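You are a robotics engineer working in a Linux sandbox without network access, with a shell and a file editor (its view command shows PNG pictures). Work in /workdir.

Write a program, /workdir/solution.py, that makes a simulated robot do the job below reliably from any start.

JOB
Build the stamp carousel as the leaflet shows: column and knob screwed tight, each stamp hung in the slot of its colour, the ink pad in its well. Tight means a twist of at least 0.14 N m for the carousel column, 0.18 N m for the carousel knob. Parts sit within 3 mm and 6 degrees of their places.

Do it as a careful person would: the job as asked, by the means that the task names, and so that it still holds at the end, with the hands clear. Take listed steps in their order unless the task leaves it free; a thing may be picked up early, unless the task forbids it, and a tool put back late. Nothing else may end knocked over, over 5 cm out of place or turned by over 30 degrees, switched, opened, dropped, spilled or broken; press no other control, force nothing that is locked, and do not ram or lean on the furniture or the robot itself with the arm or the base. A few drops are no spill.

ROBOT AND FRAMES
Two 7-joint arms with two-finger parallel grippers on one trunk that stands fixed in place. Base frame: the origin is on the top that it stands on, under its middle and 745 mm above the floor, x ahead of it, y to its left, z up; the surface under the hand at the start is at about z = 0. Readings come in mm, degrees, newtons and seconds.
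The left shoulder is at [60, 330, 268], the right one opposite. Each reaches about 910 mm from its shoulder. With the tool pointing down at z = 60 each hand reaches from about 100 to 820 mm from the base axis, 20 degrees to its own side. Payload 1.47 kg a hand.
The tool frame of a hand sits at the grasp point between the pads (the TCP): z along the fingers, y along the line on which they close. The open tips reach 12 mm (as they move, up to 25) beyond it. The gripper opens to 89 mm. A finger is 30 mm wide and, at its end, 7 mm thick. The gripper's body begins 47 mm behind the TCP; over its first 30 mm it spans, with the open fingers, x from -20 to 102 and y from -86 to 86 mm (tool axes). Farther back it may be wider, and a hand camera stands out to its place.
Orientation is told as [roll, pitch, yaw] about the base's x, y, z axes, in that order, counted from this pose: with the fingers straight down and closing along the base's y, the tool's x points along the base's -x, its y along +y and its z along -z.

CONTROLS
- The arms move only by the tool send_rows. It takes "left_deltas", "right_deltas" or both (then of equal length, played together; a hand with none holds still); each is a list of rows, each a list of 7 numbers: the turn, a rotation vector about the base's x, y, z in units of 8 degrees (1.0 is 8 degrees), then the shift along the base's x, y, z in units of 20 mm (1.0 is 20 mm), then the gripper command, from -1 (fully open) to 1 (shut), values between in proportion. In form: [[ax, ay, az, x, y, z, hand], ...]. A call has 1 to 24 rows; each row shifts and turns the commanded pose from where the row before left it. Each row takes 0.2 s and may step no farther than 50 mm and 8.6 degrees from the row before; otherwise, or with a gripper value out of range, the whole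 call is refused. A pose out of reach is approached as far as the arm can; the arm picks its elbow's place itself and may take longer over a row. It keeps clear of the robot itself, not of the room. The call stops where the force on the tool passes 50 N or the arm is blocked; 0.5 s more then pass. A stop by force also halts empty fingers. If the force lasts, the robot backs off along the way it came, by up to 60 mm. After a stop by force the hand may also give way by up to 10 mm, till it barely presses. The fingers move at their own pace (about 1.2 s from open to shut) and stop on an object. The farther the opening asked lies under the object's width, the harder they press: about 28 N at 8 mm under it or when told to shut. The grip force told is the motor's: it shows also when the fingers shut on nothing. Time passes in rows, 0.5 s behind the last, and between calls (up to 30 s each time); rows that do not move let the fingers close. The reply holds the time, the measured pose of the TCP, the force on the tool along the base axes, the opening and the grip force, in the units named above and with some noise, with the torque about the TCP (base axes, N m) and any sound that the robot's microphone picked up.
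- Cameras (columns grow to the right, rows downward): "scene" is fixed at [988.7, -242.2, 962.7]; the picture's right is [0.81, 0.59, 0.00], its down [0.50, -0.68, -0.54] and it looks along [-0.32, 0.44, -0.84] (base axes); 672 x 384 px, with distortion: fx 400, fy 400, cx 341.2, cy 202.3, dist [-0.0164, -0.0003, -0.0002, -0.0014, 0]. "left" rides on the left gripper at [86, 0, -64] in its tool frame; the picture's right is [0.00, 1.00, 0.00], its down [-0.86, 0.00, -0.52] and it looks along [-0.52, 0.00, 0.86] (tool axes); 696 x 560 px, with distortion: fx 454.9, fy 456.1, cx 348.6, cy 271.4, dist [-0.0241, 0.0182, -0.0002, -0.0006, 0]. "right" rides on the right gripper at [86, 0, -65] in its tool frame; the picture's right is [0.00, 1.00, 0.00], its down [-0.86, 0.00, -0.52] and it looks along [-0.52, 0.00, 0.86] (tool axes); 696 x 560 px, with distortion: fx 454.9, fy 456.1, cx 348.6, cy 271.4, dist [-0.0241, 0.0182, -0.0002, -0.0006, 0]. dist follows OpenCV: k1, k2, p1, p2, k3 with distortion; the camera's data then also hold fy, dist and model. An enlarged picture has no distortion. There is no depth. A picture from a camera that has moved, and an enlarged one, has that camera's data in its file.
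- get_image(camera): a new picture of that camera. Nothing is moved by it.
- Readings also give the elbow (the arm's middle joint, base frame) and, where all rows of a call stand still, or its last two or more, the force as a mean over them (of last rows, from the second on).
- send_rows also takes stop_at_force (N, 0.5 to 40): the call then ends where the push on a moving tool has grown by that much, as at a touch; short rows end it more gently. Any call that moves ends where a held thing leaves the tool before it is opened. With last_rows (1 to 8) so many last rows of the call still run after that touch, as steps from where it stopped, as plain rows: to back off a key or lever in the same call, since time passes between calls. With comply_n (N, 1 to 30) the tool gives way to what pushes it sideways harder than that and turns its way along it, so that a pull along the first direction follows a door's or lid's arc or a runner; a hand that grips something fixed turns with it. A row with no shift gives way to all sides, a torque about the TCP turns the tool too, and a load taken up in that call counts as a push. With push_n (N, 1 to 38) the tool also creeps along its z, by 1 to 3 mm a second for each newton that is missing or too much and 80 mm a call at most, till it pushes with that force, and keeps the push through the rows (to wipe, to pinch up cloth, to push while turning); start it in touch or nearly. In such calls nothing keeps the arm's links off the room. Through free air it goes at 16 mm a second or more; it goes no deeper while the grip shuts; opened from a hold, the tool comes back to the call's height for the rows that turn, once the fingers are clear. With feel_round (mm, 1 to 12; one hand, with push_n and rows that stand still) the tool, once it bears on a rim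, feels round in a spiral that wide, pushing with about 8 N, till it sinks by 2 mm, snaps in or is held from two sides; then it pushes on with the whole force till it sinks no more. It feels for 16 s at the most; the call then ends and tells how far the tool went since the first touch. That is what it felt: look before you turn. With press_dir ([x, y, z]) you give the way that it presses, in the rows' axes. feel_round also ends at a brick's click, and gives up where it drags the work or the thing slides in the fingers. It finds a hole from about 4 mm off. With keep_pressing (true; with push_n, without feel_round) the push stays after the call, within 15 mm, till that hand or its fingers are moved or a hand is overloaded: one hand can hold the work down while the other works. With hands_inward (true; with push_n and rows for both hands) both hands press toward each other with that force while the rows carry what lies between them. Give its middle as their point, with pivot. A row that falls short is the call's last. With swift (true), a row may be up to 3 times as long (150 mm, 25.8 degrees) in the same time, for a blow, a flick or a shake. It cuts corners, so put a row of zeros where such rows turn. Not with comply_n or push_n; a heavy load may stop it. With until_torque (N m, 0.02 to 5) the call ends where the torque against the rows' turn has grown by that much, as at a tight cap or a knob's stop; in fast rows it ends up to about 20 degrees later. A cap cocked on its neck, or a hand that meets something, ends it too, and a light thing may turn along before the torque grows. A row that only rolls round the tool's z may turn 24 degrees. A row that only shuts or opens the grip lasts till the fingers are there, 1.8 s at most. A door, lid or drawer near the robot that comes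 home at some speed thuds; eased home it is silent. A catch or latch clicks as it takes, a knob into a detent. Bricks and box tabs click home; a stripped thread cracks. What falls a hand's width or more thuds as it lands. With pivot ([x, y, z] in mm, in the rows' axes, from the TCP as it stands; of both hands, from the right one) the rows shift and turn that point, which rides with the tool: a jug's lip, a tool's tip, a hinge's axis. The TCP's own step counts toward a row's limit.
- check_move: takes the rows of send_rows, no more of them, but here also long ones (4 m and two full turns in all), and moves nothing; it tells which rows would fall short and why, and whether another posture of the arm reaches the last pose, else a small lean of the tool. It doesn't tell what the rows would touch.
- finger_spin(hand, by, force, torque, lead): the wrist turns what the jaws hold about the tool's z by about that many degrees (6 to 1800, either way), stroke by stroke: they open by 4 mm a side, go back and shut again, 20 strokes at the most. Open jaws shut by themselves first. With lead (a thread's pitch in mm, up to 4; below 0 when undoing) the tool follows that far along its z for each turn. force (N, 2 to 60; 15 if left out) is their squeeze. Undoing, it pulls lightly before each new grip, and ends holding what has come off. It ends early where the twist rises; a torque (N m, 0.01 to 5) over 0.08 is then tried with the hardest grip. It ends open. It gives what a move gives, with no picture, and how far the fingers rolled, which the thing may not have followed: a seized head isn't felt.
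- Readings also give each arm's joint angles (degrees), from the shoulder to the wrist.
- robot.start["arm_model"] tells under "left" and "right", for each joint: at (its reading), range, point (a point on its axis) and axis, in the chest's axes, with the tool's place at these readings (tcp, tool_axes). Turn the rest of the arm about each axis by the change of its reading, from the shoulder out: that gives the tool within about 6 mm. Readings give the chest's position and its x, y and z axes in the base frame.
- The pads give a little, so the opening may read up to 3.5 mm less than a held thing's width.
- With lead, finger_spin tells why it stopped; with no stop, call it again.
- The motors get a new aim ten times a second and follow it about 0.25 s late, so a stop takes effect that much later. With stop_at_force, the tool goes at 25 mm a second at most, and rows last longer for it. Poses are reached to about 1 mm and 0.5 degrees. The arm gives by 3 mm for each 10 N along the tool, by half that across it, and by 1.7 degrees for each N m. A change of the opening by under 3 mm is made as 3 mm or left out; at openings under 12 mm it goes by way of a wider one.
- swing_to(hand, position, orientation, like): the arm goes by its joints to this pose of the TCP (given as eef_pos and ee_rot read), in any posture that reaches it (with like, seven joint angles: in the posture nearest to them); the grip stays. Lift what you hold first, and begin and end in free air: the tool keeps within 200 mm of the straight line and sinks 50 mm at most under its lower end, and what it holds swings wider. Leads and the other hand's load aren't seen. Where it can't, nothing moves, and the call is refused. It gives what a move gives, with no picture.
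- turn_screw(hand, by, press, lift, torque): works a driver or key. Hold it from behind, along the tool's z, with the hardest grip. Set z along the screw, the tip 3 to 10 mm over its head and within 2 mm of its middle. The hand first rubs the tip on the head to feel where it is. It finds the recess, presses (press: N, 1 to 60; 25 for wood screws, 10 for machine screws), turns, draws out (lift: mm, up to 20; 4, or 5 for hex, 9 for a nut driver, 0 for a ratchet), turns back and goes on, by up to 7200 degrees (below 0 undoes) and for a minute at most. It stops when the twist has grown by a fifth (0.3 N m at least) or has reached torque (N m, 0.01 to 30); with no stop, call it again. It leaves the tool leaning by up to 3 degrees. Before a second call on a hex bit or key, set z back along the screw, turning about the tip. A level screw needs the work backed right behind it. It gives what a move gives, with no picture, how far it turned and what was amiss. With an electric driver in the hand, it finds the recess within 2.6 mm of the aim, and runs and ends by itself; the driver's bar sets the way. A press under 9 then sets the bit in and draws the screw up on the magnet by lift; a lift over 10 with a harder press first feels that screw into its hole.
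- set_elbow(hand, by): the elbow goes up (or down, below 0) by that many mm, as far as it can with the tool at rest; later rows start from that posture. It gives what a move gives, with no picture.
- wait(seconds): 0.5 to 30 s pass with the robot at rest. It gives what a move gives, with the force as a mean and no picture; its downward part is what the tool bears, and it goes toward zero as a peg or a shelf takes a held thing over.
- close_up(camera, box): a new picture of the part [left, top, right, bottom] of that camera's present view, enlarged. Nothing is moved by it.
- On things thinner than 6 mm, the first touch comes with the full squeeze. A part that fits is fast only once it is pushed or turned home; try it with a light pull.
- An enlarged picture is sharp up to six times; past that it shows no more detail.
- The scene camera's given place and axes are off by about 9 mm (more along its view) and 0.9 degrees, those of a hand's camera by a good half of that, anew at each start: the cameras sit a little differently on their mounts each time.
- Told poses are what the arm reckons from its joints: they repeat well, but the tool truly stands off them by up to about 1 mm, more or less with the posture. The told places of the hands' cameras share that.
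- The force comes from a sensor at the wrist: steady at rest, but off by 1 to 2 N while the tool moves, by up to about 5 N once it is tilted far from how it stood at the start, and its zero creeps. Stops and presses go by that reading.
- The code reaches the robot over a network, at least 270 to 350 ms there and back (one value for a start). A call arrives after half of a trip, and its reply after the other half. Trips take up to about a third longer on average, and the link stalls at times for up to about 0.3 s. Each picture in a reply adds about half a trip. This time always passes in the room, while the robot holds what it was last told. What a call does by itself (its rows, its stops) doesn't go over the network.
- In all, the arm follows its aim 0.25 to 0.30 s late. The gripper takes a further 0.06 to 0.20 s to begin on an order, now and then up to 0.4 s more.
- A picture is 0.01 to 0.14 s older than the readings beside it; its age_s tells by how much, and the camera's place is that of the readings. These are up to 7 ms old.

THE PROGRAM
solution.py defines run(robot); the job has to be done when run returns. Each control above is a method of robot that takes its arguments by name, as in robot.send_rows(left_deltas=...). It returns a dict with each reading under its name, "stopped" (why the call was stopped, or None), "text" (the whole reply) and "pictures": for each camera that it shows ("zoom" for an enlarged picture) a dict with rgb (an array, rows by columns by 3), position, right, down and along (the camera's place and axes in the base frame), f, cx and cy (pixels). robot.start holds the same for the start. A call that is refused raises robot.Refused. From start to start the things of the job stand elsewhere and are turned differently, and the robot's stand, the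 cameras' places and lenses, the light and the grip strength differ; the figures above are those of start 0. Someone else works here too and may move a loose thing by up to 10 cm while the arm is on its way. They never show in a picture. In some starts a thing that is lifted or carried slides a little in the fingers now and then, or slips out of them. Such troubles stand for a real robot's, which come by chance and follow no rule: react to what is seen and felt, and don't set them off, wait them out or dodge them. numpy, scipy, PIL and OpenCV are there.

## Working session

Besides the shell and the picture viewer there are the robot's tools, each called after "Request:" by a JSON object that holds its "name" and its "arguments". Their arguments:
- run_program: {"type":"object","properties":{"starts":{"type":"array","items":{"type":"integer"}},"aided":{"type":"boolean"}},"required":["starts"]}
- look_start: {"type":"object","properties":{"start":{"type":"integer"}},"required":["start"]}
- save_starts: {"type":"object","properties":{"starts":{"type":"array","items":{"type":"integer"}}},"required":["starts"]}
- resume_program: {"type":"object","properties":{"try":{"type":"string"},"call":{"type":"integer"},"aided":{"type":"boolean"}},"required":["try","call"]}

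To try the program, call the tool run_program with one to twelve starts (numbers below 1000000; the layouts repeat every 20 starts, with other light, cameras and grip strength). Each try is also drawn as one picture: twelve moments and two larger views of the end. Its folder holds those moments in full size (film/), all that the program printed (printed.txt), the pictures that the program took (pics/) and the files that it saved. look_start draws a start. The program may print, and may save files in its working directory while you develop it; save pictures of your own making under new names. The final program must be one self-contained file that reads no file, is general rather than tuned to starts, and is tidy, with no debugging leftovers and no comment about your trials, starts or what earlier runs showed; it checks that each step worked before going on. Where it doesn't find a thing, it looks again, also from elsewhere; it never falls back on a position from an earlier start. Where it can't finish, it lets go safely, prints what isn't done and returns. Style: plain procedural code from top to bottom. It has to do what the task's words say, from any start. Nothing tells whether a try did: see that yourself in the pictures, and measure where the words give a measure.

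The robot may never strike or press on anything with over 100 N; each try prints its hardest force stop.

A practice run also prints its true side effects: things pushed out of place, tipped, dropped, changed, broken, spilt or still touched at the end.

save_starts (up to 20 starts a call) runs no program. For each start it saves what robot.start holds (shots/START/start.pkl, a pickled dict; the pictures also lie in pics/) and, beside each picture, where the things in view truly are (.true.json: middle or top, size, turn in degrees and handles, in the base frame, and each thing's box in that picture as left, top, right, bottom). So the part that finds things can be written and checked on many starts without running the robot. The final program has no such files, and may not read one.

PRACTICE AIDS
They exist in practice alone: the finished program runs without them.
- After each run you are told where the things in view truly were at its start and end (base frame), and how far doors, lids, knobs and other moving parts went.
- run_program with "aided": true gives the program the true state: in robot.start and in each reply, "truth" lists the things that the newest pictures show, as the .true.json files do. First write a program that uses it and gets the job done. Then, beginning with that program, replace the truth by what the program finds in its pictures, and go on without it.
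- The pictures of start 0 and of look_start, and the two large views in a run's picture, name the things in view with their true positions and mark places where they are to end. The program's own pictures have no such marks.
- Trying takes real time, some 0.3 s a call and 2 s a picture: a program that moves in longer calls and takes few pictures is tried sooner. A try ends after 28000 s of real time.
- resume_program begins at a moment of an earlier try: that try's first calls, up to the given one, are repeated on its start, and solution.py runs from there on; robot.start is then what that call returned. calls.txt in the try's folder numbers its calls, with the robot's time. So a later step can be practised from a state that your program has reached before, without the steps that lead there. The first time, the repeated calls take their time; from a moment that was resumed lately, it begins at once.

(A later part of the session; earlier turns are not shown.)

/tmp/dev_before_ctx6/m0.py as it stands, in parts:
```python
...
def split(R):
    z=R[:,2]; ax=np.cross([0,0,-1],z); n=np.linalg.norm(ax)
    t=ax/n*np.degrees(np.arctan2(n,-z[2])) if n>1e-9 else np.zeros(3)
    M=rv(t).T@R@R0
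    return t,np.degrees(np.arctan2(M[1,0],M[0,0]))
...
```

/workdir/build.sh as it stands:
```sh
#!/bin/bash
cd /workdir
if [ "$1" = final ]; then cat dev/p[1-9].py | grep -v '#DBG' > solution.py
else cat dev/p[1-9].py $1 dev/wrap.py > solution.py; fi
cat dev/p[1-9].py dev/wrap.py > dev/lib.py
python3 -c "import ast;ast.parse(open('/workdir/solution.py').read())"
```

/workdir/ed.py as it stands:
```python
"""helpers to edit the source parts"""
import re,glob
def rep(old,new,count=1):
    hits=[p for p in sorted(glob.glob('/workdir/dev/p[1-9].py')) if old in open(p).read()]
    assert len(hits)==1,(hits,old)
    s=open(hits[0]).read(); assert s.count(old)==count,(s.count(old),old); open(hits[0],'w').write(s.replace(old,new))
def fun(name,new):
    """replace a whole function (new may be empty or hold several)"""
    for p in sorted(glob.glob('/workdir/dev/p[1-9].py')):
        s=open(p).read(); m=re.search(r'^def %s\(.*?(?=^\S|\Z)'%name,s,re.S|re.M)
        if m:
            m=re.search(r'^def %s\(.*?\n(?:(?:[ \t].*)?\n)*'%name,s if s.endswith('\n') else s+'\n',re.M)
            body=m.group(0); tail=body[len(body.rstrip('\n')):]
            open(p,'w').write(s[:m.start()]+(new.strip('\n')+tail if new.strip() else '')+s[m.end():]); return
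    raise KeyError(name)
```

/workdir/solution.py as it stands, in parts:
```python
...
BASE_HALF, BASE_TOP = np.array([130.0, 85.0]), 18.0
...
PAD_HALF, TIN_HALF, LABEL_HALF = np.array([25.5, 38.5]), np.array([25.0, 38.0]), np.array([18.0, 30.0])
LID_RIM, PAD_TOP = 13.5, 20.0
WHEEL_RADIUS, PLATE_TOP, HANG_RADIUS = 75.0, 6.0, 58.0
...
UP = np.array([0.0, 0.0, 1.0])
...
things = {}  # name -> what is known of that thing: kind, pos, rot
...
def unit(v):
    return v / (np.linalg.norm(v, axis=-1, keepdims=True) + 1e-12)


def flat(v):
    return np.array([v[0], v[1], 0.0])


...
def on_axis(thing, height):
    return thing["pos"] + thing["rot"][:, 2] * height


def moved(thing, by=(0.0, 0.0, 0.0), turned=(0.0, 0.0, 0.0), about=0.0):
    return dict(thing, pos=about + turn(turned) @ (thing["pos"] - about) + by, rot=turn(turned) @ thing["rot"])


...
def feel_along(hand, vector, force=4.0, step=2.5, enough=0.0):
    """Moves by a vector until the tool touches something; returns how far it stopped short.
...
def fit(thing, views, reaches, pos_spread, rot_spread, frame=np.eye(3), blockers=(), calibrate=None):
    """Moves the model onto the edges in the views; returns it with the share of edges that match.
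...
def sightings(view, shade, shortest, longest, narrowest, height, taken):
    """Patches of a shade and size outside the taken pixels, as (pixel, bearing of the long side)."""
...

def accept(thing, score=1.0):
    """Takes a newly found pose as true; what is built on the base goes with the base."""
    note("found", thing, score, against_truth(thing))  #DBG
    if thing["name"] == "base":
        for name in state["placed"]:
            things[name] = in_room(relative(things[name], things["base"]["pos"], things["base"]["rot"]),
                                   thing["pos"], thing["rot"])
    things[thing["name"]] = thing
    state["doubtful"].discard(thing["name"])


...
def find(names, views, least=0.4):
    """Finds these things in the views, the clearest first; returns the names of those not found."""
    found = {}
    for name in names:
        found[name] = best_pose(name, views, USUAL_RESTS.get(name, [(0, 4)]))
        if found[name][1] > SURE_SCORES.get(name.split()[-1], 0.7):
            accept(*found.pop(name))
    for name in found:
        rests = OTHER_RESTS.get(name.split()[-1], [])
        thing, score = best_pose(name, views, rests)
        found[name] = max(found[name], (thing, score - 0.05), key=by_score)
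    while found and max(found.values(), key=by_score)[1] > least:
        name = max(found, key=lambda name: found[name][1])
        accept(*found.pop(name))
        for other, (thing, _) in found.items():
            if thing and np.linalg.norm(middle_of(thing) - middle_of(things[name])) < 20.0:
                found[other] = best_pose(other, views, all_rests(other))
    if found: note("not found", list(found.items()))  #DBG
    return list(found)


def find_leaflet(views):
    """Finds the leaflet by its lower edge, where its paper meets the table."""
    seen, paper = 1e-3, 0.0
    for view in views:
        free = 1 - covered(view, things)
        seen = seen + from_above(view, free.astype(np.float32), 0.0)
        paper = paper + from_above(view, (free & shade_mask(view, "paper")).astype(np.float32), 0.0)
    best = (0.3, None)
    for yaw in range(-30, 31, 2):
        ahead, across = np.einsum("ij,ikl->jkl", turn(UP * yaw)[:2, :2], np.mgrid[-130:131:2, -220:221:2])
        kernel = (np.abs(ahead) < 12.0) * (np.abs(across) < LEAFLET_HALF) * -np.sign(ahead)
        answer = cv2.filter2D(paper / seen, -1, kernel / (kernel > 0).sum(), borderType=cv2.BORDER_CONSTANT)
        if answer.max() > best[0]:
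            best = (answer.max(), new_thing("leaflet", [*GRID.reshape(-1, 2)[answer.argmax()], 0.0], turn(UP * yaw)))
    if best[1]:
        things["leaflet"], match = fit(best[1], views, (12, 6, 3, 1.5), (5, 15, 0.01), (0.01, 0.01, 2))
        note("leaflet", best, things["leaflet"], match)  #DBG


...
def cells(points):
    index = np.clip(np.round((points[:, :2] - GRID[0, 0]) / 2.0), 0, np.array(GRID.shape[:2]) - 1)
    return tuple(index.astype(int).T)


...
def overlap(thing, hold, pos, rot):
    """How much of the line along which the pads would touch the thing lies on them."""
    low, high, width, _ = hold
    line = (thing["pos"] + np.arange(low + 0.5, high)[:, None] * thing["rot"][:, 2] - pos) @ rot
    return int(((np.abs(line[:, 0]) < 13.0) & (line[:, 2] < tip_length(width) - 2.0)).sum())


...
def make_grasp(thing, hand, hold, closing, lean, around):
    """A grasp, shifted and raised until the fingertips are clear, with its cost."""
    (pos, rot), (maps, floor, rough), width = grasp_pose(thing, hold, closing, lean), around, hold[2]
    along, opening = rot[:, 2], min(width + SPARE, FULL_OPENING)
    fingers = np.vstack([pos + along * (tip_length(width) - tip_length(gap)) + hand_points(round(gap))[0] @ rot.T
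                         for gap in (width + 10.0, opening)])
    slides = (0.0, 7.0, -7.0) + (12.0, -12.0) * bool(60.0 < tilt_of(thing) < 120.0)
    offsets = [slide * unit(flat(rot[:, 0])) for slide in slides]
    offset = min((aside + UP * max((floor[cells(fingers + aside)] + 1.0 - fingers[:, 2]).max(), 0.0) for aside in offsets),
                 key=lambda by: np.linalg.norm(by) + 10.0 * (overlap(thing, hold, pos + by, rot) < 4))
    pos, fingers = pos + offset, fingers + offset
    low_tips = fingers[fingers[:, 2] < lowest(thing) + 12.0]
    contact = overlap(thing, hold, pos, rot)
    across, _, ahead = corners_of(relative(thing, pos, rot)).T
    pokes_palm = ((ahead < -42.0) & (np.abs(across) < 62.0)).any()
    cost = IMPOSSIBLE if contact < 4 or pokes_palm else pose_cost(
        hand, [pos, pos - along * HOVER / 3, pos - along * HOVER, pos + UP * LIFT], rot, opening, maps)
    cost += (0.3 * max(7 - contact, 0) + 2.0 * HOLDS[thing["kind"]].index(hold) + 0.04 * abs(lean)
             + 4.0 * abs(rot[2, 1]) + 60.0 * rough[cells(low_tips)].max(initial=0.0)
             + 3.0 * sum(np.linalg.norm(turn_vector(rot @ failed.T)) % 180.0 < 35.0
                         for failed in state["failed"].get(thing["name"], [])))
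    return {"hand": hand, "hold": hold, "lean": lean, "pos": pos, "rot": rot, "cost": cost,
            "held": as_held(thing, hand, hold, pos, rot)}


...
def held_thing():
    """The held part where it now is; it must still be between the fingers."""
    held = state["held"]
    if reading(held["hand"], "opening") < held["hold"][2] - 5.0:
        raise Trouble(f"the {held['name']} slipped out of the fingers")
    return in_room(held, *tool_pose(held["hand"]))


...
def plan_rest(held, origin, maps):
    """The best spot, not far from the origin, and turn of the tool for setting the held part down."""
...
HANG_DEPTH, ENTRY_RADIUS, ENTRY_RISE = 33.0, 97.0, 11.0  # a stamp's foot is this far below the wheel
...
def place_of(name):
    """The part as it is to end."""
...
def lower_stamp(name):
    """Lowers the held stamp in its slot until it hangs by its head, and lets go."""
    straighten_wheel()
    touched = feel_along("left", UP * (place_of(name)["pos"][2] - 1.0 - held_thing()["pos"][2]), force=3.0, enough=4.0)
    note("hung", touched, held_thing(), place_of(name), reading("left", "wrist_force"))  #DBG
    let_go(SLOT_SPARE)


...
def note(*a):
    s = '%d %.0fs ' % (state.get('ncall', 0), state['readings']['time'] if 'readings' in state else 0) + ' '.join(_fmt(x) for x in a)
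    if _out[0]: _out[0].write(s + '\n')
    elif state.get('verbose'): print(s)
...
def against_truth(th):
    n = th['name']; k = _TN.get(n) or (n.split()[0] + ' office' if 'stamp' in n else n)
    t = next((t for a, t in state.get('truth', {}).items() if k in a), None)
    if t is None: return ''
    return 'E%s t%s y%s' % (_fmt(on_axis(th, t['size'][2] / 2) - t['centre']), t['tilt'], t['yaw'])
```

```bash
cd /workdir; cat > dev/t52.py <<'EOF'
import pickle,glob,numpy as np,sys,re
for d in sorted(glob.glob('/workdir/runs/03[1235]_start*')):
    try: t=open(d+'/out.txt').read()
    except: continue
    w=re.findall(r'slots <wheel .*? y(-?[\d.]+)>',t); b=re.findall(r'found <base .*? y(-?[\d.]+)>',t)
    if w and b: print(d[-8:],'%.1f'%((float(w[-1])-float(b[-1])+180)%360-180),end=' | ')
EOF
python3 dev/t52.py
```

```text
start102 -1.0 | start103 -0.7 | start107 -1.9 | start117 3.8 | start214 3.4 | start220 0.4 | start232 0.2 | start236 -0.3 | start251 -0.1 | start113 -0.8 | start220 -0.8 | start251 0.4 | start301 0.5 | start304 0.8 | start305 -0.6 | start308 -1.4 | start310 1.0 | start315 2.1 | start318 0.7 | start400 -0.9 | start402 -3.6 | start403 0.0 | start406 2.2 | start407 -2.3 | start409 -2.5 | start410 -1.1 | start413 -0.5 | start416 -3.5 | start419 3.5 | start413 -1.3 | 
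```

```bash
cd /workdir; ./build.sh final; python3 -m pyflakes solution.py 2>&1 | head; python3 -m pycodestyle --max-line-length=120 solution.py 2>&1 | head -5; awk 'length>120{print FILENAME": "NR": "length": "$0}' solution.py | cut -c1-200; python3 - <<'EOF'
import ast
src=open('/workdir/solution.py').read(); t=ast.parse(src)
names={n.id for n in ast.walk(t) if isinstance(n,ast.Name) and isinstance(n.ctx,ast.Load)}
for n in t.body:
    if isinstance(n,ast.FunctionDef):
        if n.name not in names: print('unused fn',n.name)
        st={x.id for x in ast.walk(n) if isinstance(x,ast.Name) and isinstance(x.ctx,ast.Store)}|{a.arg for a in n.args.args}
        ld={x.id for x in ast.walk(n) if isinstance(x,ast.Name) and isinstance(x.ctx,ast.Load)}
        if st-ld-{'_'}: print(n.name,'unused',st-ld-{'_'})
    elif isinstance(n,ast.Assign):
        for x in ast.walk(n):
            if isinstance(x,ast.Name) and isinstance(x.ctx,ast.Store) and x.id not in names: print('unused const',x.id)
import re
print([ (m.start(),src[m.end():m.end()+40]) for m in re.finditer(r'\n\n\n\n',src)])
print([ src[m.start():m.end()+30] for m in re.finditer(r'[^\n]\n\n?(def |# ---|class )',src) if not src[:m.start()+1].split('\n')[-1].startswith(('@','# ---'))])
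EOF
```

```text
python3.13: No module named pyflakes
python3.13: No module named pycodestyle
solution.py: 429: 121:         return ((np.abs(x) < TIN_HALF[0]) & (np.abs(y) < TIN_HALF[1]) & (height > 1.0) & (height < PAD_TOP - 1.0)).any(1)
solution.py: 581: 123: OTHER_RESTS = {"column": [(90, 4), (90, 16)], "sleeve": [(90, 8), (0, 18)], "pad": [(180, 4), (90, 4), (0, 18), (180, 18)],
solution.py: 700: 123:         for pixel, angle in sightings(view, shade or name.split()[0], *size, mark[2] if size[0] < 80 else BASE_TOP, taken):
solution.py: 1192: 123:     offset = min((aside + UP * max((floor[cells(fingers + aside)] + 1.0 - fingers[:, 2]).max(), 0.0) for aside in offsets),
solution.py: 1425: 121:             best = min(best, (grasp, grasp["cost"] + plan_rest(grasp["held"], thing["pos"], maps)["cost"]), key=by_score)
solution.py: 1456: 122:     return moved(place, place["rot"][:, 0] * 3.0, place["rot"][:, 1] * -7.0, about=on_axis(place, HANG_DEPTH + PLATE_TOP))
accept unused {'score'}
find_leaflet unused {'match'}
lower_stamp unused {'touched'}
unused fn run
[]
['n\n\n# ---------------------------------', 'e\n\n# ---------------------------------']
```

```bash
cd /workdir; cat > /tmp/e4.py <<'EOF'
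import sys; sys.path.insert(0,'/workdir')
from ed import *
rep('''        return ((np.abs(x) < TIN_HALF[0]) & (np.abs(y) < TIN_HALF[1]) & (height > 1.0) & (height < PAD_TOP - 1.0)).any(1)
''','''        return ((np.abs(x) < TIN_HALF[0]) & (np.abs(y) < TIN_HALF[1])
                & (height > 1.0) & (height < PAD_TOP - 1.0)).any(1)
''')
rep('''OTHER_RESTS = {"column": [(90, 4), (90, 16)], "sleeve": [(90, 8), (0, 18)], "pad": [(180, 4), (90, 4), (0, 18), (180, 18)],
''','''OTHER_RESTS = {"column": [(90, 4), (90, 16)], "sleeve": [(90, 8), (0, 18)],
               "pad": [(180, 4), (90, 4), (0, 18), (180, 18)],
''')
rep('''        for pixel, angle in sightings(view, shade or name.split()[0], *size, mark[2] if size[0] < 80 else BASE_TOP, taken):
''','''        level = mark[2] if size[0] < 80 else BASE_TOP
        for pixel, angle in sightings(view, shade or name.split()[0], *size, level, taken):
''')
rep('''    offsets = [slide * unit(flat(rot[:, 0])) for slide in slides]
    offset = min((aside + UP * max((floor[cells(fingers + aside)] + 1.0 - fingers[:, 2]).max(), 0.0) for aside in offsets),
                 key=lambda by: np.linalg.norm(by) + 10.0 * (overlap(thing, hold, pos + by, rot) < 4))
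''','''    offsets = [aside + UP * max((floor[cells(fingers + aside)] + 1.0 - fingers[:, 2]).max(), 0.0)
               for aside in np.outer(slides, unit(flat(rot[:, 0])))]
    offset = min(offsets, key=lambda by: np.linalg.norm(by) + 10.0 * (overlap(thing, hold, pos + by, rot) < 4))
''')
rep('''            best = min(best, (grasp, grasp["cost"] + plan_rest(grasp["held"], thing["pos"], maps)["cost"]), key=by_score)
''','''            rest = plan_rest(grasp["held"], thing["pos"], maps)
            best = min(best, (grasp, grasp["cost"] + rest["cost"]), key=by_score)
''')
rep('''    return moved(place, place["rot"][:, 0] * 3.0, place["rot"][:, 1] * -7.0, about=on_axis(place, HANG_DEPTH + PLATE_TOP))
''','''    outward, across, _ = place["rot"].T
    return moved(place, outward * 3.0, across * -7.0, about=on_axis(place, HANG_DEPTH + PLATE_TOP))
''')
rep('''def accept(thing, score=1.0):''','''def accept(thing):''')
rep('''    note("found", thing, score, against_truth(thing))  #DBG''','''    note("found", thing, against_truth(thing))  #DBG''')
rep('''            accept(*found.pop(name))
    for name in found:''','''            note("score", found[name][1])  #DBG
            accept(found.pop(name)[0])
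    for name in found:''')
rep('''        accept(*found.pop(name))
        for other''','''        note("score", found[name][1])  #DBG
        accept(found.pop(name)[0])
        for other''')
rep('''        things["leaflet"], match = fit(best[1], views, (12, 6, 3, 1.5), (5, 15, 0.01), (0.01, 0.01, 2))
        note("leaflet", best, things["leaflet"], match)  #DBG''','''        things["leaflet"] = fit(best[1], views, (12, 6, 3, 1.5), (5, 15, 0.01), (0.01, 0.01, 2))[0]
        note("leaflet", best, things["leaflet"])  #DBG''')
rep('''    touched = feel_along("left", UP * (place_of(name)["pos"][2] - 1.0 - held_thing()["pos"][2]), force=3.0, enough=4.0)
    note("hung", touched, held_thing()''','''    feel_along("left", UP * (place_of(name)["pos"][2] - 1.0 - held_thing()["pos"][2]), force=3.0, enough=4.0)
    note("hung", held_thing()''')
import re
for i in (2,3):
    p='/workdir/dev/p%d.py'%i; s=open(p).read(); open(p,'w').write('\n\n'+s.lstrip('\n'))
for i in range(1,10):
    import os
    p='/workdir/dev/p%d.py'%i
    if os.path.exists(p): s=open(p).read(); open(p,'w').write(s.rstrip('\n')+'\n')
EOF
python3 /tmp/e4.py; ./build.sh final;  awk 'length>120{print NR": "length": "$0}' solution.py; grep -n -B3 "^# ------" solution.py | head -70 | cut -c1-100; cat sm.sh; cat lg.sh
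```

```text
11-import numpy as np
12-from scipy.spatial.transform import Rotation
13-
14:# ---------------------------------------------------------------- the parts
--
33-BOARD_TOP = 8.0
34-LEAFLET_HALF, LEAFLET_DEPTH, LEAFLET_TOP = 210.0, 193.0, (-150.0, 260.0)  # it stands as a wedge
35-
36:# ---------------------------------------------------------------- the robot
--
50-    """A step did not go as meant; it is looked at again and repeated."""
51-
52-
53:# ---------------------------------------------------------------- geometry
--
200-            "roll": np.degrees(np.arctan2(forearm @ rot[:, 1], forearm @ rot[:, 0]))}
201-
202-
203:# ---------------------------------------------------------------- moving
--
300-        order("set_elbow", hand=hand, by=120)
301-
302-
303:# ---------------------------------------------------------------- pictures
--
378-    return make_view(hand, order("get_image", camera=hand)["pictures"][hand])
379-
380-
381:# ---------------------------------------------------------------- the parts' edges
--
482-    return pixels, along[:, ::-1] * [-1.0, 1.0]
483-
484-
485:# ---------------------------------------------------------------- fitting a model to pictures
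--
551-    return thing, float(matched.mean())
552-
553-
554:# ---------------------------------------------------------------- colours
--
649-    return float(np.mean(scores))
650-
651-
652:# ---------------------------------------------------------------- finding things
--
874-        things["leaflet"] = fit(best[1], views, (12, 6, 3, 1.5), (5, 15, 0.01), (0.01, 0.01, 2))
875-
876-
877:# ---------------------------------------------------------------- the table's map
--
897-    map_ground(view)
898-
899-
900:# ---------------------------------------------------------------- room to move
--
1041-    state["at work"].discard(hand)
1042-
1043-
1044:# ---------------------------------------------------------------- looking round
--
1123-        map_ground(view)
1124-
1125-
1126:# ---------------------------------------------------------------- gripping
--
1310-    shift(thing["hand"], UP * (LIFT - 20.0))
1311-
1312-
1313:# ---------------------------------------------------------------- setting things down
--
#!/bin/bash
# sm.sh RUNNO : troubles and oddities of all starts of a run
for d in runs/$1_start*; do echo "== $(basename $d) $(tail -1 $d/out.txt | cut -c1-60)"; grep -E "TROUBLE|CRASH|leant|heard|Error|missed" $d/out.txt | sed 's/; the commanded pose is now the measured one//; s/ stamp//g; s/   >> send_rows//; s/stopped in row//' | cut -c1-110 | head -${2:-12}; done
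#!/bin/bash
# lg.sh RUN from to [extra-exclude]
awk -v a=$2 -v b=$3 '$1+0>=a && $1+0<=b' runs/$1/out.txt | grep -v -E "  at |torque grew|changed by as much${4:+|$4}" | sed 's/ stamp//g' | cut -c1-${W:-210}
```

```bash
cd /workdir; ./build.sh; mkdir -p bak035; cp dev/p[1-9].py bak035/; cat > chk.py <<'EOF'
"""chk.py: paste 'truly, at the end' lines on stdin"""
import sys,re,numpy as np
for l in sys.stdin:
    T={m[0].strip():(np.array(eval(m[1])),float(m[2])) for m in re.findall(r'([a-z -]+) middle (\[.*?\]), turned (-?[\d.]+)',l)}
    if 'slotted wheel' not in T: continue
    w,wy=T['slotted wheel']; b,by=T['stamp carousel base']; o=[]
    for i,c in enumerate("yellow green teal blue purple pink red orange".split()):
        if c+' office stamp' in T:
            p=T[c+' office stamp'][0]; a=np.radians(wy+45*i); d=p-w
            o.append('%s %.1f/%.1f/%d'%(c[:2],d[0]*np.cos(a)+d[1]*np.sin(a),-d[0]*np.sin(a)+d[1]*np.cos(a),p[2]))
    print('wheel-base %.0f'%((wy-by+180)%360-180),' '.join(o))
EOF
```

```text
(no output)
```

Request:
{"name": "run_program", "arguments": {"starts": [501,505,508,511,512,514,515,517,518,504]}}

```text
start 501: the program ran to its end; ended at 1141 s after 535 calls; force stops 0; side effects: none; picture: runs/036_start501/film.png
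truly, at the start (base frame, mm): stamp carousel base middle [551.0, 239.0, 16.0], turned -112.0 degrees; bearing ring middle [590.0, 20.0, 21.0], turned 0.0 degrees; red office stamp middle [647.0, 710.0, 30.0], turned -154.0 degrees; orange office stamp middle [580.0, 534.0, 38.0], turned 9.0 degrees; yellow office stamp middle [546.0, 467.0, 38.0], turned 179.0 degrees; green office stamp middle [648.0, 546.0, 38.0], turned -55.0 degrees; teal office stamp middle [442.0, 528.0, 38.0], turned -84.0 degrees; blue office stamp middle [558.0, 732.0, 13.0], turned 1.0 degrees; purple office stamp middle [591.0, 611.0, 38.0], turned 78.0 degrees; pink office stamp middle [744.0, 573.0, 13.0], turned 106.0 degrees; slotted wheel middle [484.0, -109.0, 22.0], turned 15.0 degrees; spacer sleeve middle [510.0, 20.0, 16.0], turned 0.0 degrees; clip dish middle [657.0, -47.0, 15.0], turned -173.0 degrees; blue ink pad tin middle [426.0, 652.0, 18.0], turned 153.0 degrees; carousel column middle [435.0, 20.0, 67.0], turned 0.0 degrees; carousel knob middle [715.0, -147.0, 16.0], turned -106.0 degrees
truly, at the end (base frame, mm): stamp carousel base middle [551.0, 240.0, 16.0], turned -112.0 degrees; red office stamp middle [514.0, 302.0, 73.0], turned 148.0 degrees; orange office stamp middle [515.0, 258.0, 73.0], turned 18.0 degrees; yellow office stamp middle [546.0, 227.0, 73.0], turned -142.0 degrees; green office stamp middle [592.0, 228.0, 73.0], turned -143.0 degrees; teal office stamp middle [621.0, 260.0, 73.0], turned -136.0 degrees; blue office stamp middle [621.0, 306.0, 73.0], turned -145.0 degrees; purple office stamp middle [588.0, 336.0, 73.0], turned 148.0 degrees; pink office stamp middle [545.0, 333.0, 73.0], turned -10.0 degrees; slotted wheel middle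 [568.0, 281.0, 90.0], turned -111.0 degrees; clip dish middle [568.0, 281.0, 128.0], turned -165.0 degrees; blue ink pad tin middle [501.0, 169.0, 22.0], turned 68.0 degrees; carousel knob middle [567.0, 281.0, 141.0], turned -143.0 degrees; stamp board middle [540.0, 555.0, 4.0], turned 90.0 degrees; stamp carousel leaflet middle [266.0, 238.0, 133.0], turned 88.0 degrees; yellow t-shirt middle [229.0, 674.0, 30.0], its own corners (two of the hem, then the upper outer ends) [[247.0, 771.0, 6.0], [305.0, 621.0, 7.0], [265.0, 631.0, 6.0], [185.0, 754.0, 9.0]], the middle of its top edge [222.0, 646.0, 8.0], 22% lying open
blue stamp: stopped in row 5 (left hand): the held thing left the tool; the commanded pose is now the measured one
pink stamp: stopped in row 8 (left hand): the held thing left the tool; the commanded pose is now the measured one
The carousel is built.

start 505: the program ran to its end; ended at 1245 s after 581 calls; force stops 0; side effects: none; picture: runs/036_start505/film.png
truly, at the start (base frame, mm): stamp carousel base middle [512.0, 271.0, 16.0], turned -105.0 degrees; bearing ring middle [590.0, 20.0, 21.0], turned 0.0 degrees; red office stamp middle [712.0, 626.0, 30.0], turned -52.0 degrees; orange office stamp middle [539.0, 735.0, 13.0], turned 6.0 degrees; yellow office stamp middle [744.0, 570.0, 13.0], turned -105.0 degrees; green office stamp middle [483.0, 647.0, 38.0], turned -99.0 degrees; teal office stamp middle [598.0, 712.0, 30.0], turned 10.0 degrees; blue office stamp middle [470.0, 475.0, 38.0], turned -64.0 degrees; purple office stamp middle [416.0, 658.0, 38.0], turned 138.0 degrees; pink office stamp middle [598.0, 503.0, 38.0], turned 128.0 degrees; slotted wheel middle [492.0, -186.0, 22.0], turned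 84.0 degrees; spacer sleeve middle [631.0, -43.0, 16.0], turned 42.0 degrees; clip dish middle [709.0, -149.0, 12.0], turned 29.0 degrees; blue ink pad tin middle [480.0, 555.0, 18.0], turned -164.0 degrees; carousel column middle [435.0, 20.0, 67.0], turned 0.0 degrees; carousel knob middle [718.0, -59.0, 16.0], turned 40.0 degrees
truly, at the end (base frame, mm): stamp carousel base middle [512.0, 271.0, 16.0], turned -105.0 degrees; red office stamp middle [468.0, 329.0, 73.0], turned -93.0 degrees; orange office stamp middle [475.0, 286.0, 73.0], turned -171.0 degrees; yellow office stamp middle [509.0, 259.0, 73.0], turned 20.0 degrees; green office stamp middle [554.0, 266.0, 73.0], turned 111.0 degrees; teal office stamp middle [581.0, 301.0, 73.0], turned -3.0 degrees; blue office stamp middle [573.0, 345.0, 73.0], turned -47.0 degrees; purple office stamp middle [538.0, 371.0, 73.0], turned -161.0 degrees; pink office stamp middle [495.0, 365.0, 73.0], turned 53.0 degrees; slotted wheel middle [524.0, 315.0, 90.0], turned -104.0 degrees; clip dish middle [524.0, 315.0, 128.0], turned 52.0 degrees; blue ink pad tin middle [472.0, 195.0, 22.0], turned 76.0 degrees; carousel knob middle [524.0, 315.0, 141.0], turned 82.0 degrees; stamp board middle [540.0, 555.0, 4.0], turned 90.0 degrees; stamp carousel leaflet middle [259.0, 255.0, 133.0], turned 86.0 degrees; yellow t-shirt middle [229.0, 674.0, 30.0], its own corners (two of the hem, then the upper outer ends) [[247.0, 771.0, 6.0], [305.0, 621.0, 7.0], [265.0, 631.0, 6.0], [185.0, 754.0, 9.0]], the middle of its top edge [222.0, 646.0, 8.0], 22% lying open
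column: stopped in row 9 (left hand): the held thing left the tool; the commanded pose is now the measured one
yellow stamp: stopped in row 5 (left hand): the held thing left the tool; the commanded pose is now the measured one
pad: stopped in row 4 (left hand): the held thing left the tool; the commanded pose is now the measured one
The carousel is built.

start 508: the program ran to its end; ended at 1139 s after 532 calls; force stops 0; side effects: none; picture: runs/036_start508/film.png
truly, at the start (base frame, mm): stamp carousel base middle [615.0, 214.0, 16.0], turned -15.0 degrees; bearing ring middle [590.0, 20.0, 21.0], turned 0.0 degrees; red office stamp middle [512.0, 626.0, 38.0], turned -95.0 degrees; orange office stamp middle [626.0, 599.0, 38.0], turned -144.0 degrees; yellow office stamp middle [427.0, 490.0, 38.0], turned 14.0 degrees; green office stamp middle [636.0, 536.0, 38.0], turned -115.0 degrees; teal office stamp middle [412.0, 543.0, 38.0], turned 1.0 degrees; blue office stamp middle [520.0, 544.0, 38.0], turned -133.0 degrees; purple office stamp middle [733.0, 504.0, 13.0], turned 102.0 degrees; pink office stamp middle [528.0, 746.0, 13.0], turned -10.0 degrees; slotted wheel middle [475.0, -176.0, 22.0], turned -97.0 degrees; spacer sleeve middle [638.0, -29.0, 16.0], turned 72.0 degrees; clip dish middle [629.0, -86.0, 15.0], turned 91.0 degrees; blue ink pad tin middle [718.0, 633.0, 14.0], turned -164.0 degrees; carousel column middle [435.0, 20.0, 67.0], turned 0.0 degrees; carousel knob middle [686.0, -69.0, 24.0], turned 5.0 degrees
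truly, at the end (base frame, mm): stamp carousel base middle [615.0, 214.0, 16.0], turned -15.0 degrees; red office stamp middle [556.0, 169.0, 73.0], turned 130.0 degrees; orange office stamp middle [600.0, 174.0, 73.0], turned 125.0 degrees; yellow office stamp middle [628.0, 210.0, 73.0], turned -76.0 degrees; green office stamp middle [623.0, 254.0, 73.0], turned -178.0 degrees; teal office stamp middle [588.0, 280.0, 73.0], turned 74.0 degrees; blue office stamp middle [545.0, 276.0, 73.0], turned 105.0 degrees; purple office stamp middle [516.0, 241.0, 73.0], turned 118.0 degrees; pink office stamp middle [521.0, 198.0, 73.0], turned -2.0 degrees; slotted wheel middle [572.0, 225.0, 90.0], turned -16.0 degrees; clip dish middle [572.0, 225.0, 128.0], turned 93.0 degrees; blue ink pad tin middle [692.0, 173.0, 22.0], turned 165.0 degrees; carousel knob middle [572.0, 226.0, 141.0], turned -46.0 degrees; stamp board middle [531.0, 565.0, 4.0], turned 86.0 degrees; stamp carousel leaflet middle [260.0, 245.0, 133.0], turned 90.0 degrees; yellow t-shirt middle [229.0, 674.0, 30.0], its own corners (two of the hem, then the upper outer ends) [[247.0, 771.0, 6.0], [305.0, 621.0, 7.0], [265.0, 631.0, 6.0], [185.0, 754.0, 9.0]], the middle of its top edge [222.0, 646.0, 8.0], 22% lying open
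The carousel is built.

start 511: the program ran to its end; ended at 1065 s after 497 calls; force stops 0; side effects: none; picture: runs/036_start511/film.png
truly, at the start (base frame, mm): stamp carousel base middle [596.0, 206.0, 16.0], turned -166.0 degrees; bearing ring middle [590.0, 20.0, 21.0], turned 0.0 degrees; red office stamp middle [576.0, 503.0, 38.0], turned 27.0 degrees; orange office stamp middle [749.0, 573.0, 13.0], turned 106.0 degrees; yellow office stamp middle [547.0, 713.0, 30.0], turned -31.0 degrees; green office stamp middle [513.0, 573.0, 38.0], turned -26.0 degrees; teal office stamp middle [401.0, 473.0, 38.0], turned 9.0 degrees; blue office stamp middle [452.0, 528.0, 38.0], turned -124.0 degrees; purple office stamp middle [587.0, 599.0, 38.0], turned -50.0 degrees; pink office stamp middle [523.0, 644.0, 38.0], turned -78.0 degrees; slotted wheel middle [477.0, -181.0, 22.0], turned -62.0 degrees; spacer sleeve middle [510.0, 20.0, 16.0], turned 0.0 degrees; clip dish middle [638.0, -130.0, 15.0], turned 166.0 degrees; blue ink pad tin middle [669.0, 705.0, 14.0], turned -81.0 degrees; carousel column middle [435.0, 20.0, 67.0], turned 0.0 degrees; carousel knob middle [676.0, -64.0, 24.0], turned -27.0 degrees
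truly, at the end (base frame, mm): stamp carousel base middle [596.0, 206.0, 16.0], turned -166.0 degrees; red office stamp middle [629.0, 274.0, 73.0], turned -66.0 degrees; orange office stamp middle [592.0, 248.0, 73.0], turned -114.0 degrees; yellow office stamp middle [584.0, 205.0, 73.0], turned -64.0 degrees; green office stamp middle [608.0, 169.0, 73.0], turned 1.0 degrees; teal office stamp middle [652.0, 160.0, 73.0], turned -99.0 degrees; blue office stamp middle [688.0, 184.0, 73.0], turned 171.0 degrees; purple office stamp middle [696.0, 228.0, 73.0], turned -68.0 degrees; pink office stamp middle [671.0, 264.0, 73.0], turned -128.0 degrees; slotted wheel middle [640.0, 216.0, 90.0], turned -168.0 degrees; clip dish middle [640.0, 217.0, 128.0], turned 117.0 degrees; blue ink pad tin middle [509.0, 205.0, 22.0], turned 14.0 degrees; carousel knob middle [640.0, 217.0, 141.0], turned -70.0 degrees; stamp board middle [540.0, 555.0, 4.0], turned 90.0 degrees; stamp carousel leaflet middle [261.0, 257.0, 133.0], turned 88.0 degrees; yellow t-shirt middle [229.0, 674.0, 30.0], its own corners (two of the hem, then the upper outer ends) [[247.0, 771.0, 6.0], [305.0, 621.0, 7.0], [265.0, 631.0, 6.0], [185.0, 754.0, 9.0]], the middle of its top edge [222.0, 646.0, 8.0], 22% lying open
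The carousel is built.

start 512: the program ran to its end; ended at 1035 s after 495 calls; force stops 0; side effects: none; picture: runs/036_start512/film.png
truly, at the start (base frame, mm): stamp carousel base middle [551.0, 267.0, 16.0], turned -27.0 degrees; bearing ring middle [590.0, 20.0, 21.0], turned 0.0 degrees; red office stamp middle [568.0, 667.0, 38.0], turned 7.0 degrees; orange office stamp middle [440.0, 576.0, 38.0], turned 40.0 degrees; yellow office stamp middle [458.0, 728.0, 13.0], turned -5.0 degrees; green office stamp middle [516.0, 648.0, 38.0], turned 111.0 degrees; teal office stamp middle [494.0, 552.0, 38.0], turned -137.0 degrees; blue office stamp middle [664.0, 658.0, 38.0], turned 106.0 degrees; purple office stamp middle [636.0, 574.0, 38.0], turned 123.0 degrees; pink office stamp middle [708.0, 519.0, 30.0], turned 12.0 degrees; slotted wheel middle [556.0, -195.0, 21.0], turned 7.0 degrees; spacer sleeve middle [533.0, -16.0, 16.0], turned 85.0 degrees; clip dish middle [622.0, -53.0, 15.0], turned 105.0 degrees; blue ink pad tin middle [415.0, 496.0, 18.0], turned 118.0 degrees; carousel column middle [435.0, 20.0, 67.0], turned 0.0 degrees; carousel knob middle [698.0, -146.0, 16.0], turned -159.0 degrees
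truly, at the end (base frame, mm): stamp carousel base middle [551.0, 267.0, 16.0], turned -27.0 degrees; red office stamp middle [485.0, 236.0, 73.0], turned 40.0 degrees; orange office stamp middle [529.0, 233.0, 73.0], turned -47.0 degrees; yellow office stamp middle [562.0, 260.0, 73.0], turned 174.0 degrees; green office stamp middle [566.0, 305.0, 73.0], turned 98.0 degrees; teal office stamp middle [538.0, 338.0, 73.0], turned -104.0 degrees; blue office stamp middle [493.0, 343.0, 73.0], turned 7.0 degrees; purple office stamp middle [460.0, 314.0, 73.0], turned 5.0 degrees; pink office stamp middle [456.0, 270.0, 73.0], turned 15.0 degrees; slotted wheel middle [510.0, 288.0, 90.0], turned -27.0 degrees; clip dish middle [511.0, 287.0, 128.0], turned 179.0 degrees; blue ink pad tin middle [618.0, 211.0, 22.0], turned 154.0 degrees; carousel knob middle [511.0, 287.0, 141.0], turned -81.0 degrees; stamp board middle [540.0, 555.0, 4.0], turned 90.0 degrees; stamp carousel leaflet middle [256.0, 269.0, 133.0], turned 89.0 degrees; yellow t-shirt middle [229.0, 674.0, 30.0], its own corners (two of the hem, then the upper outer ends) [[247.0, 771.0, 6.0], [305.0, 621.0, 7.0], [265.0, 631.0, 6.0], [185.0, 754.0, 9.0]], the middle of its top edge [222.0, 646.0, 8.0], 22% lying open
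The carousel is built.

start 514: the program ran to its end; ended at 1316 s after 599 calls; force stops 0; side effects: none; picture: runs/036_start514/film.png
truly, at the start (base frame, mm): stamp carousel base middle [551.0, 262.0, 16.0], turned 4.0 degrees; bearing ring middle [590.0, 20.0, 21.0], turned 0.0 degrees; red office stamp middle [528.0, 703.0, 30.0], turned 133.0 degrees; orange office stamp middle [651.0, 737.0, 13.0], turned 174.0 degrees; yellow office stamp middle [469.0, 660.0, 38.0], turned 46.0 degrees; green office stamp middle [567.0, 516.0, 38.0], turned -162.0 degrees; teal office stamp middle [572.0, 628.0, 38.0], turned -151.0 degrees; blue office stamp middle [705.0, 546.0, 30.0], turned 128.0 degrees; purple office stamp middle [649.0, 622.0, 38.0], turned -80.0 degrees; pink office stamp middle [598.0, 692.0, 30.0], turned -76.0 degrees; slotted wheel middle [472.0, -103.0, 22.0], turned 100.0 degrees; spacer sleeve middle [601.0, -222.0, 8.0], turned -8.0 degrees; clip dish middle [650.0, -115.0, 15.0], turned 18.0 degrees; blue ink pad tin middle [421.0, 529.0, 18.0], turned -135.0 degrees; carousel column middle [435.0, 20.0, 67.0], turned 0.0 degrees; carousel knob middle [670.0, -47.0, 24.0], turned 77.0 degrees
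truly, at the end (base frame, mm): stamp carousel base middle [552.0, 263.0, 16.0], turned 4.0 degrees; red office stamp middle [512.0, 202.0, 73.0], turned 34.0 degrees; orange office stamp middle [551.0, 223.0, 73.0], turned -115.0 degrees; yellow office stamp middle [564.0, 266.0, 73.0], turned 7.0 degrees; green office stamp middle [543.0, 305.0, 73.0], turned -128.0 degrees; teal office stamp middle [501.0, 317.0, 73.0], turned 95.0 degrees; blue office stamp middle [463.0, 296.0, 73.0], turned 75.0 degrees; purple office stamp middle [449.0, 254.0, 73.0], turned -104.0 degrees; pink office stamp middle [471.0, 216.0, 73.0], turned -52.0 degrees; slotted wheel middle [507.0, 260.0, 90.0], turned 6.0 degrees; clip dish middle [507.0, 260.0, 128.0], turned 16.0 degrees; blue ink pad tin middle [637.0, 248.0, 22.0], turned -177.0 degrees; carousel knob middle [507.0, 260.0, 141.0], turned 70.0 degrees; stamp board middle [540.0, 555.0, 4.0], turned 90.0 degrees; stamp carousel leaflet middle [261.0, 248.0, 133.0], turned 92.0 degrees; yellow t-shirt middle [229.0, 674.0, 30.0], its own corners (two of the hem, then the upper outer ends) [[247.0, 771.0, 6.0], [305.0, 621.0, 7.0], [265.0, 631.0, 6.0], [185.0, 754.0, 9.0]], the middle of its top edge [222.0, 646.0, 8.0], 22% lying open
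column: stopped in row 8 (left hand): the held thing left the tool; the commanded pose is now the measured one
sleeve: stopped in row 13 (right hand): the held thing left the tool; the commanded pose is now the measured one
dish: stopped in row 12 (right hand): the held thing left the tool; the commanded pose is now the measured one
orange stamp: stopped in row 24 (left hand): the held thing left the tool; the commanded pose is now the measured one
orange stamp: the orange stamp slipped out of the fingers
orange stamp: the orange stamp slipped out of the fingers
pad: the pad slipped out of the fingers
The carousel is built.

start 515: the program ran to its end; ended at 1066 s after 488 calls; force stops 0; side effects: none; picture: runs/036_start515/film.png
truly, at the start (base frame, mm): stamp carousel base middle [617.0, 227.0, 16.0], turned -112.0 degrees; bearing ring middle [590.0, 20.0, 21.0], turned 0.0 degrees; red office stamp middle [711.0, 617.0, 30.0], turned -121.0 degrees; orange office stamp middle [700.0, 695.0, 30.0], turned -110.0 degrees; yellow office stamp middle [512.0, 663.0, 38.0], turned -145.0 degrees; green office stamp middle [666.0, 468.0, 38.0], turned 110.0 degrees; teal office stamp middle [500.0, 568.0, 38.0], turned -106.0 degrees; blue office stamp middle [585.0, 557.0, 38.0], turned 150.0 degrees; purple office stamp middle [712.0, 560.0, 30.0], turned 38.0 degrees; pink office stamp middle [416.0, 649.0, 38.0], turned 174.0 degrees; slotted wheel middle [489.0, -148.0, 22.0], turned 18.0 degrees; spacer sleeve middle [482.0, -8.0, 16.0], turned 179.0 degrees; clip dish middle [635.0, -120.0, 15.0], turned 79.0 degrees; blue ink pad tin middle [408.0, 580.0, 18.0], turned -92.0 degrees; carousel column middle [435.0, 20.0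, 67.0], turned 0.0 degrees; carousel knob middle [714.0, -74.0, 16.0], turned -127.0 degrees
truly, at the end (base frame, mm): stamp carousel base middle [617.0, 227.0, 16.0], turned -112.0 degrees; red office stamp middle [580.0, 288.0, 73.0], turned -168.0 degrees; orange office stamp middle [583.0, 244.0, 73.0], turned -119.0 degrees; yellow office stamp middle [615.0, 214.0, 73.0], turned -103.0 degrees; green office stamp middle [659.0, 218.0, 73.0], turned 32.0 degrees; teal office stamp middle [689.0, 251.0, 73.0], turned -123.0 degrees; blue office stamp middle [685.0, 296.0, 73.0], turned 148.0 degrees; purple office stamp middle [653.0, 325.0, 73.0], turned -130.0 degrees; pink office stamp middle [608.0, 320.0, 73.0], turned 65.0 degrees; slotted wheel middle [634.0, 269.0, 90.0], turned -109.0 degrees; clip dish middle [634.0, 268.0, 128.0], turned 120.0 degrees; blue ink pad tin middle [567.0, 156.0, 22.0], turned -112.0 degrees; carousel knob middle [634.0, 269.0, 141.0], turned -54.0 degrees; stamp board middle [540.0, 555.0, 4.0], turned 90.0 degrees; stamp carousel leaflet middle [254.0, 238.0, 133.0], turned 86.0 degrees; yellow t-shirt middle [229.0, 674.0, 30.0], its own corners (two of the hem, then the upper outer ends) [[247.0, 771.0, 6.0], [305.0, 621.0, 7.0], [265.0, 631.0, 6.0], [185.0, 754.0, 9.0]], the middle of its top edge [222.0, 646.0, 8.0], 22% lying open
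The carousel is built.

start 517: the program ran to its end; ended at 1173 s after 546 calls; force stops 0; side effects: none; picture: runs/036_start517/film.png
truly, at the start (base frame, mm): stamp carousel base middle [588.0, 238.0, 16.0], turned 31.0 degrees; bearing ring middle [590.0, 20.0, 21.0], turned 0.0 degrees; red office stamp middle [708.0, 677.0, 30.0], turned 127.0 degrees; orange office stamp middle [633.0, 601.0, 38.0], turned 23.0 degrees; yellow office stamp middle [508.0, 643.0, 38.0], turned 67.0 degrees; green office stamp middle [745.0, 568.0, 13.0], turned -97.0 degrees; teal office stamp middle [654.0, 485.0, 38.0], turned 49.0 degrees; blue office stamp middle [714.0, 492.0, 30.0], turned -77.0 degrees; purple office stamp middle [645.0, 555.0, 38.0], turned 90.0 degrees; pink office stamp middle [568.0, 593.0, 38.0], turned -57.0 degrees; slotted wheel middle [472.0, -103.0, 22.0], turned 100.0 degrees; spacer sleeve middle [573.0, -224.0, 8.0], turned -5.0 degrees; clip dish middle [666.0, -191.0, 14.0], turned 0.0 degrees; blue ink pad tin middle [410.0, 543.0, 18.0], turned -166.0 degrees; carousel column middle [435.0, 20.0, 67.0], turned 0.0 degrees; carousel knob middle [636.0, -132.0, 24.0], turned -13.0 degrees
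truly, at the end (base frame, mm): stamp carousel base middle [588.0, 238.0, 16.0], turned 31.0 degrees; red office stamp middle [581.0, 164.0, 73.0], turned -115.0 degrees; orange office stamp middle [606.0, 201.0, 73.0], turned -20.0 degrees; yellow office stamp middle [598.0, 244.0, 73.0], turned 91.0 degrees; green office stamp middle [563.0, 271.0, 73.0], turned 120.0 degrees; teal office stamp middle [519.0, 263.0, 73.0], turned -23.0 degrees; blue office stamp middle [493.0, 227.0, 73.0], turned -89.0 degrees; purple office stamp middle [501.0, 182.0, 73.0], turned 32.0 degrees; pink office stamp middle [537.0, 157.0, 73.0], turned -174.0 degrees; slotted wheel middle [550.0, 214.0, 90.0], turned 33.0 degrees; clip dish middle [550.0, 215.0, 128.0], turned 81.0 degrees; blue ink pad tin middle [671.0, 265.0, 22.0], turned -148.0 degrees; carousel knob middle [550.0, 214.0, 141.0], turned 67.0 degrees; stamp board middle [540.0, 555.0, 4.0], turned 90.0 degrees; stamp carousel leaflet middle [260.0, 245.0, 133.0], turned 90.0 degrees; yellow t-shirt middle [229.0, 674.0, 30.0], its own corners (two of the hem, then the upper outer ends) [[247.0, 771.0, 6.0], [305.0, 621.0, 7.0], [265.0, 631.0, 6.0], [185.0, 754.0, 9.0]], the middle of its top edge [222.0, 646.0, 8.0], 22% lying open
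column: stopped in row 6 (left hand): the held thing left the tool; the commanded pose is now the measured one
green stamp: the green stamp slipped out of the fingers
The carousel is built.

start 518: the program ran to its end; ended at 1039 s after 489 calls; force stops 0; side effects: none; picture: runs/036_start518/film.png
truly, at the start (base frame, mm): stamp carousel base middle [558.0, 241.0, 16.0], turned 158.0 degrees; bearing ring middle [590.0, 20.0, 21.0], turned 0.0 degrees; red office stamp middle [549.0, 619.0, 38.0], turned 54.0 degrees; orange office stamp middle [474.0, 671.0, 38.0], turned 124.0 degrees; yellow office stamp middle [748.0, 467.0, 13.0], turned -89.0 degrees; green office stamp middle [559.0, 492.0, 38.0], turned 152.0 degrees; teal office stamp middle [643.0, 544.0, 38.0], turned -122.0 degrees; blue office stamp middle [451.0, 490.0, 38.0], turned -87.0 degrees; purple office stamp middle [711.0, 613.0, 30.0], turned 180.0 degrees; pink office stamp middle [563.0, 692.0, 30.0], turned 5.0 degrees; slotted wheel middle [480.0, -170.0, 22.0], turned 92.0 degrees; spacer sleeve middle [548.0, 17.0, 16.0], turned -3.0 degrees; clip dish middle [615.0, -113.0, 15.0], turned -80.0 degrees; blue ink pad tin middle [402.0, 612.0, 18.0], turned -8.0 degrees; carousel column middle [435.0, 20.0, 67.0], turned 0.0 degrees; carousel knob middle [678.0, -46.0, 24.0], turned -114.0 degrees
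truly, at the end (base frame, mm): stamp carousel base middle [558.0, 241.0, 16.0], turned 158.0 degrees; red office stamp middle [623.0, 277.0, 73.0], turned 78.0 degrees; orange office stamp middle [579.0, 278.0, 73.0], turned 41.0 degrees; yellow office stamp middle [546.0, 246.0, 73.0], turned -88.0 degrees; green office stamp middle [548.0, 202.0, 73.0], turned 159.0 degrees; teal office stamp middle [579.0, 171.0, 73.0], turned -70.0 degrees; blue office stamp middle [623.0, 172.0, 73.0], turned -169.0 degrees; purple office stamp middle [654.0, 202.0, 73.0], turned 127.0 degrees; pink office stamp middle [654.0, 247.0, 73.0], turned 0.0 degrees; slotted wheel middle [600.0, 224.0, 90.0], turned 157.0 degrees; clip dish middle [600.0, 224.0, 128.0], turned -54.0 degrees; blue ink pad tin middle [488.0, 291.0, 22.0], turned 158.0 degrees; carousel knob middle [600.0, 225.0, 141.0], turned -98.0 degrees; stamp board middle [540.0, 555.0, 4.0], turned 90.0 degrees; stamp carousel leaflet middle [260.0, 245.0, 133.0], turned 90.0 degrees; yellow t-shirt middle [229.0, 674.0, 30.0], its own corners (two of the hem, then the upper outer ends) [[247.0, 771.0, 6.0], [305.0, 621.0, 7.0], [265.0, 631.0, 6.0], [185.0, 754.0, 9.0]], the middle of its top edge [222.0, 646.0, 8.0], 22% lying open
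The carousel is built.

start 504: the program ran to its end; ended at 1092 s after 519 calls; force stops 0; side effects: none; picture: runs/036_start504/film.png
truly, at the start (base frame, mm): stamp carousel base middle [595.0, 227.0, 16.0], turned -93.0 degrees; bearing ring middle [590.0, 20.0, 21.0], turned 0.0 degrees; red office stamp middle [537.0, 714.0, 30.0], turned -34.0 degrees; orange office stamp middle [421.0, 469.0, 38.0], turned 17.0 degrees; yellow office stamp middle [674.0, 649.0, 38.0], turned -101.0 degrees; green office stamp middle [484.0, 486.0, 38.0], turned 90.0 degrees; teal office stamp middle [584.0, 556.0, 38.0], turned -173.0 degrees; blue office stamp middle [745.0, 481.0, 13.0], turned 93.0 degrees; purple office stamp middle [639.0, 508.0, 38.0], turned -9.0 degrees; pink office stamp middle [422.0, 646.0, 38.0], turned 178.0 degrees; slotted wheel middle [491.0, -135.0, 22.0], turned -12.0 degrees; spacer sleeve middle [426.0, -17.0, 16.0], turned 72.0 degrees; clip dish middle [651.0, -71.0, 15.0], turned 72.0 degrees; blue ink pad tin middle [408.0, 549.0, 18.0], turned -9.0 degrees; carousel column middle [435.0, 20.0, 67.0], turned 0.0 degrees; carousel knob middle [684.0, -242.0, 16.0], turned -42.0 degrees
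truly, at the end (base frame, mm): stamp carousel base middle [595.0, 227.0, 16.0], turned -93.0 degrees; red office stamp middle [539.0, 275.0, 73.0], turned -82.0 degrees; orange office stamp middle [555.0, 232.0, 73.0], turned 44.0 degrees; yellow office stamp middle [595.0, 214.0, 73.0], turned -42.0 degrees; green office stamp middle [637.0, 229.0, 73.0], turned 29.0 degrees; teal office stamp middle [655.0, 270.0, 73.0], turned -160.0 degrees; blue office stamp middle [639.0, 310.0, 73.0], turned -148.0 degrees; purple office stamp middle [599.0, 330.0, 73.0], turned 62.0 degrees; pink office stamp middle [557.0, 315.0, 73.0], turned 75.0 degrees; slotted wheel middle [596.0, 272.0, 90.0], turned -92.0 degrees; clip dish middle [596.0, 272.0, 128.0], turned 104.0 degrees; blue ink pad tin middle [571.0, 143.0, 22.0], turned -93.0 degrees; carousel knob middle [597.0, 272.0, 141.0], turned -164.0 degrees; stamp board middle [540.0, 555.0, 4.0], turned 90.0 degrees; stamp carousel leaflet middle [264.0, 245.0, 133.0], turned 90.0 degrees; yellow t-shirt middle [229.0, 674.0, 30.0], its own corners (two of the hem, then the upper outer ends) [[247.0, 771.0, 6.0], [305.0, 621.0, 7.0], [265.0, 631.0, 6.0], [185.0, 754.0, 9.0]], the middle of its top edge [222.0, 646.0, 8.0], 22% lying open
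The carousel is built.
```

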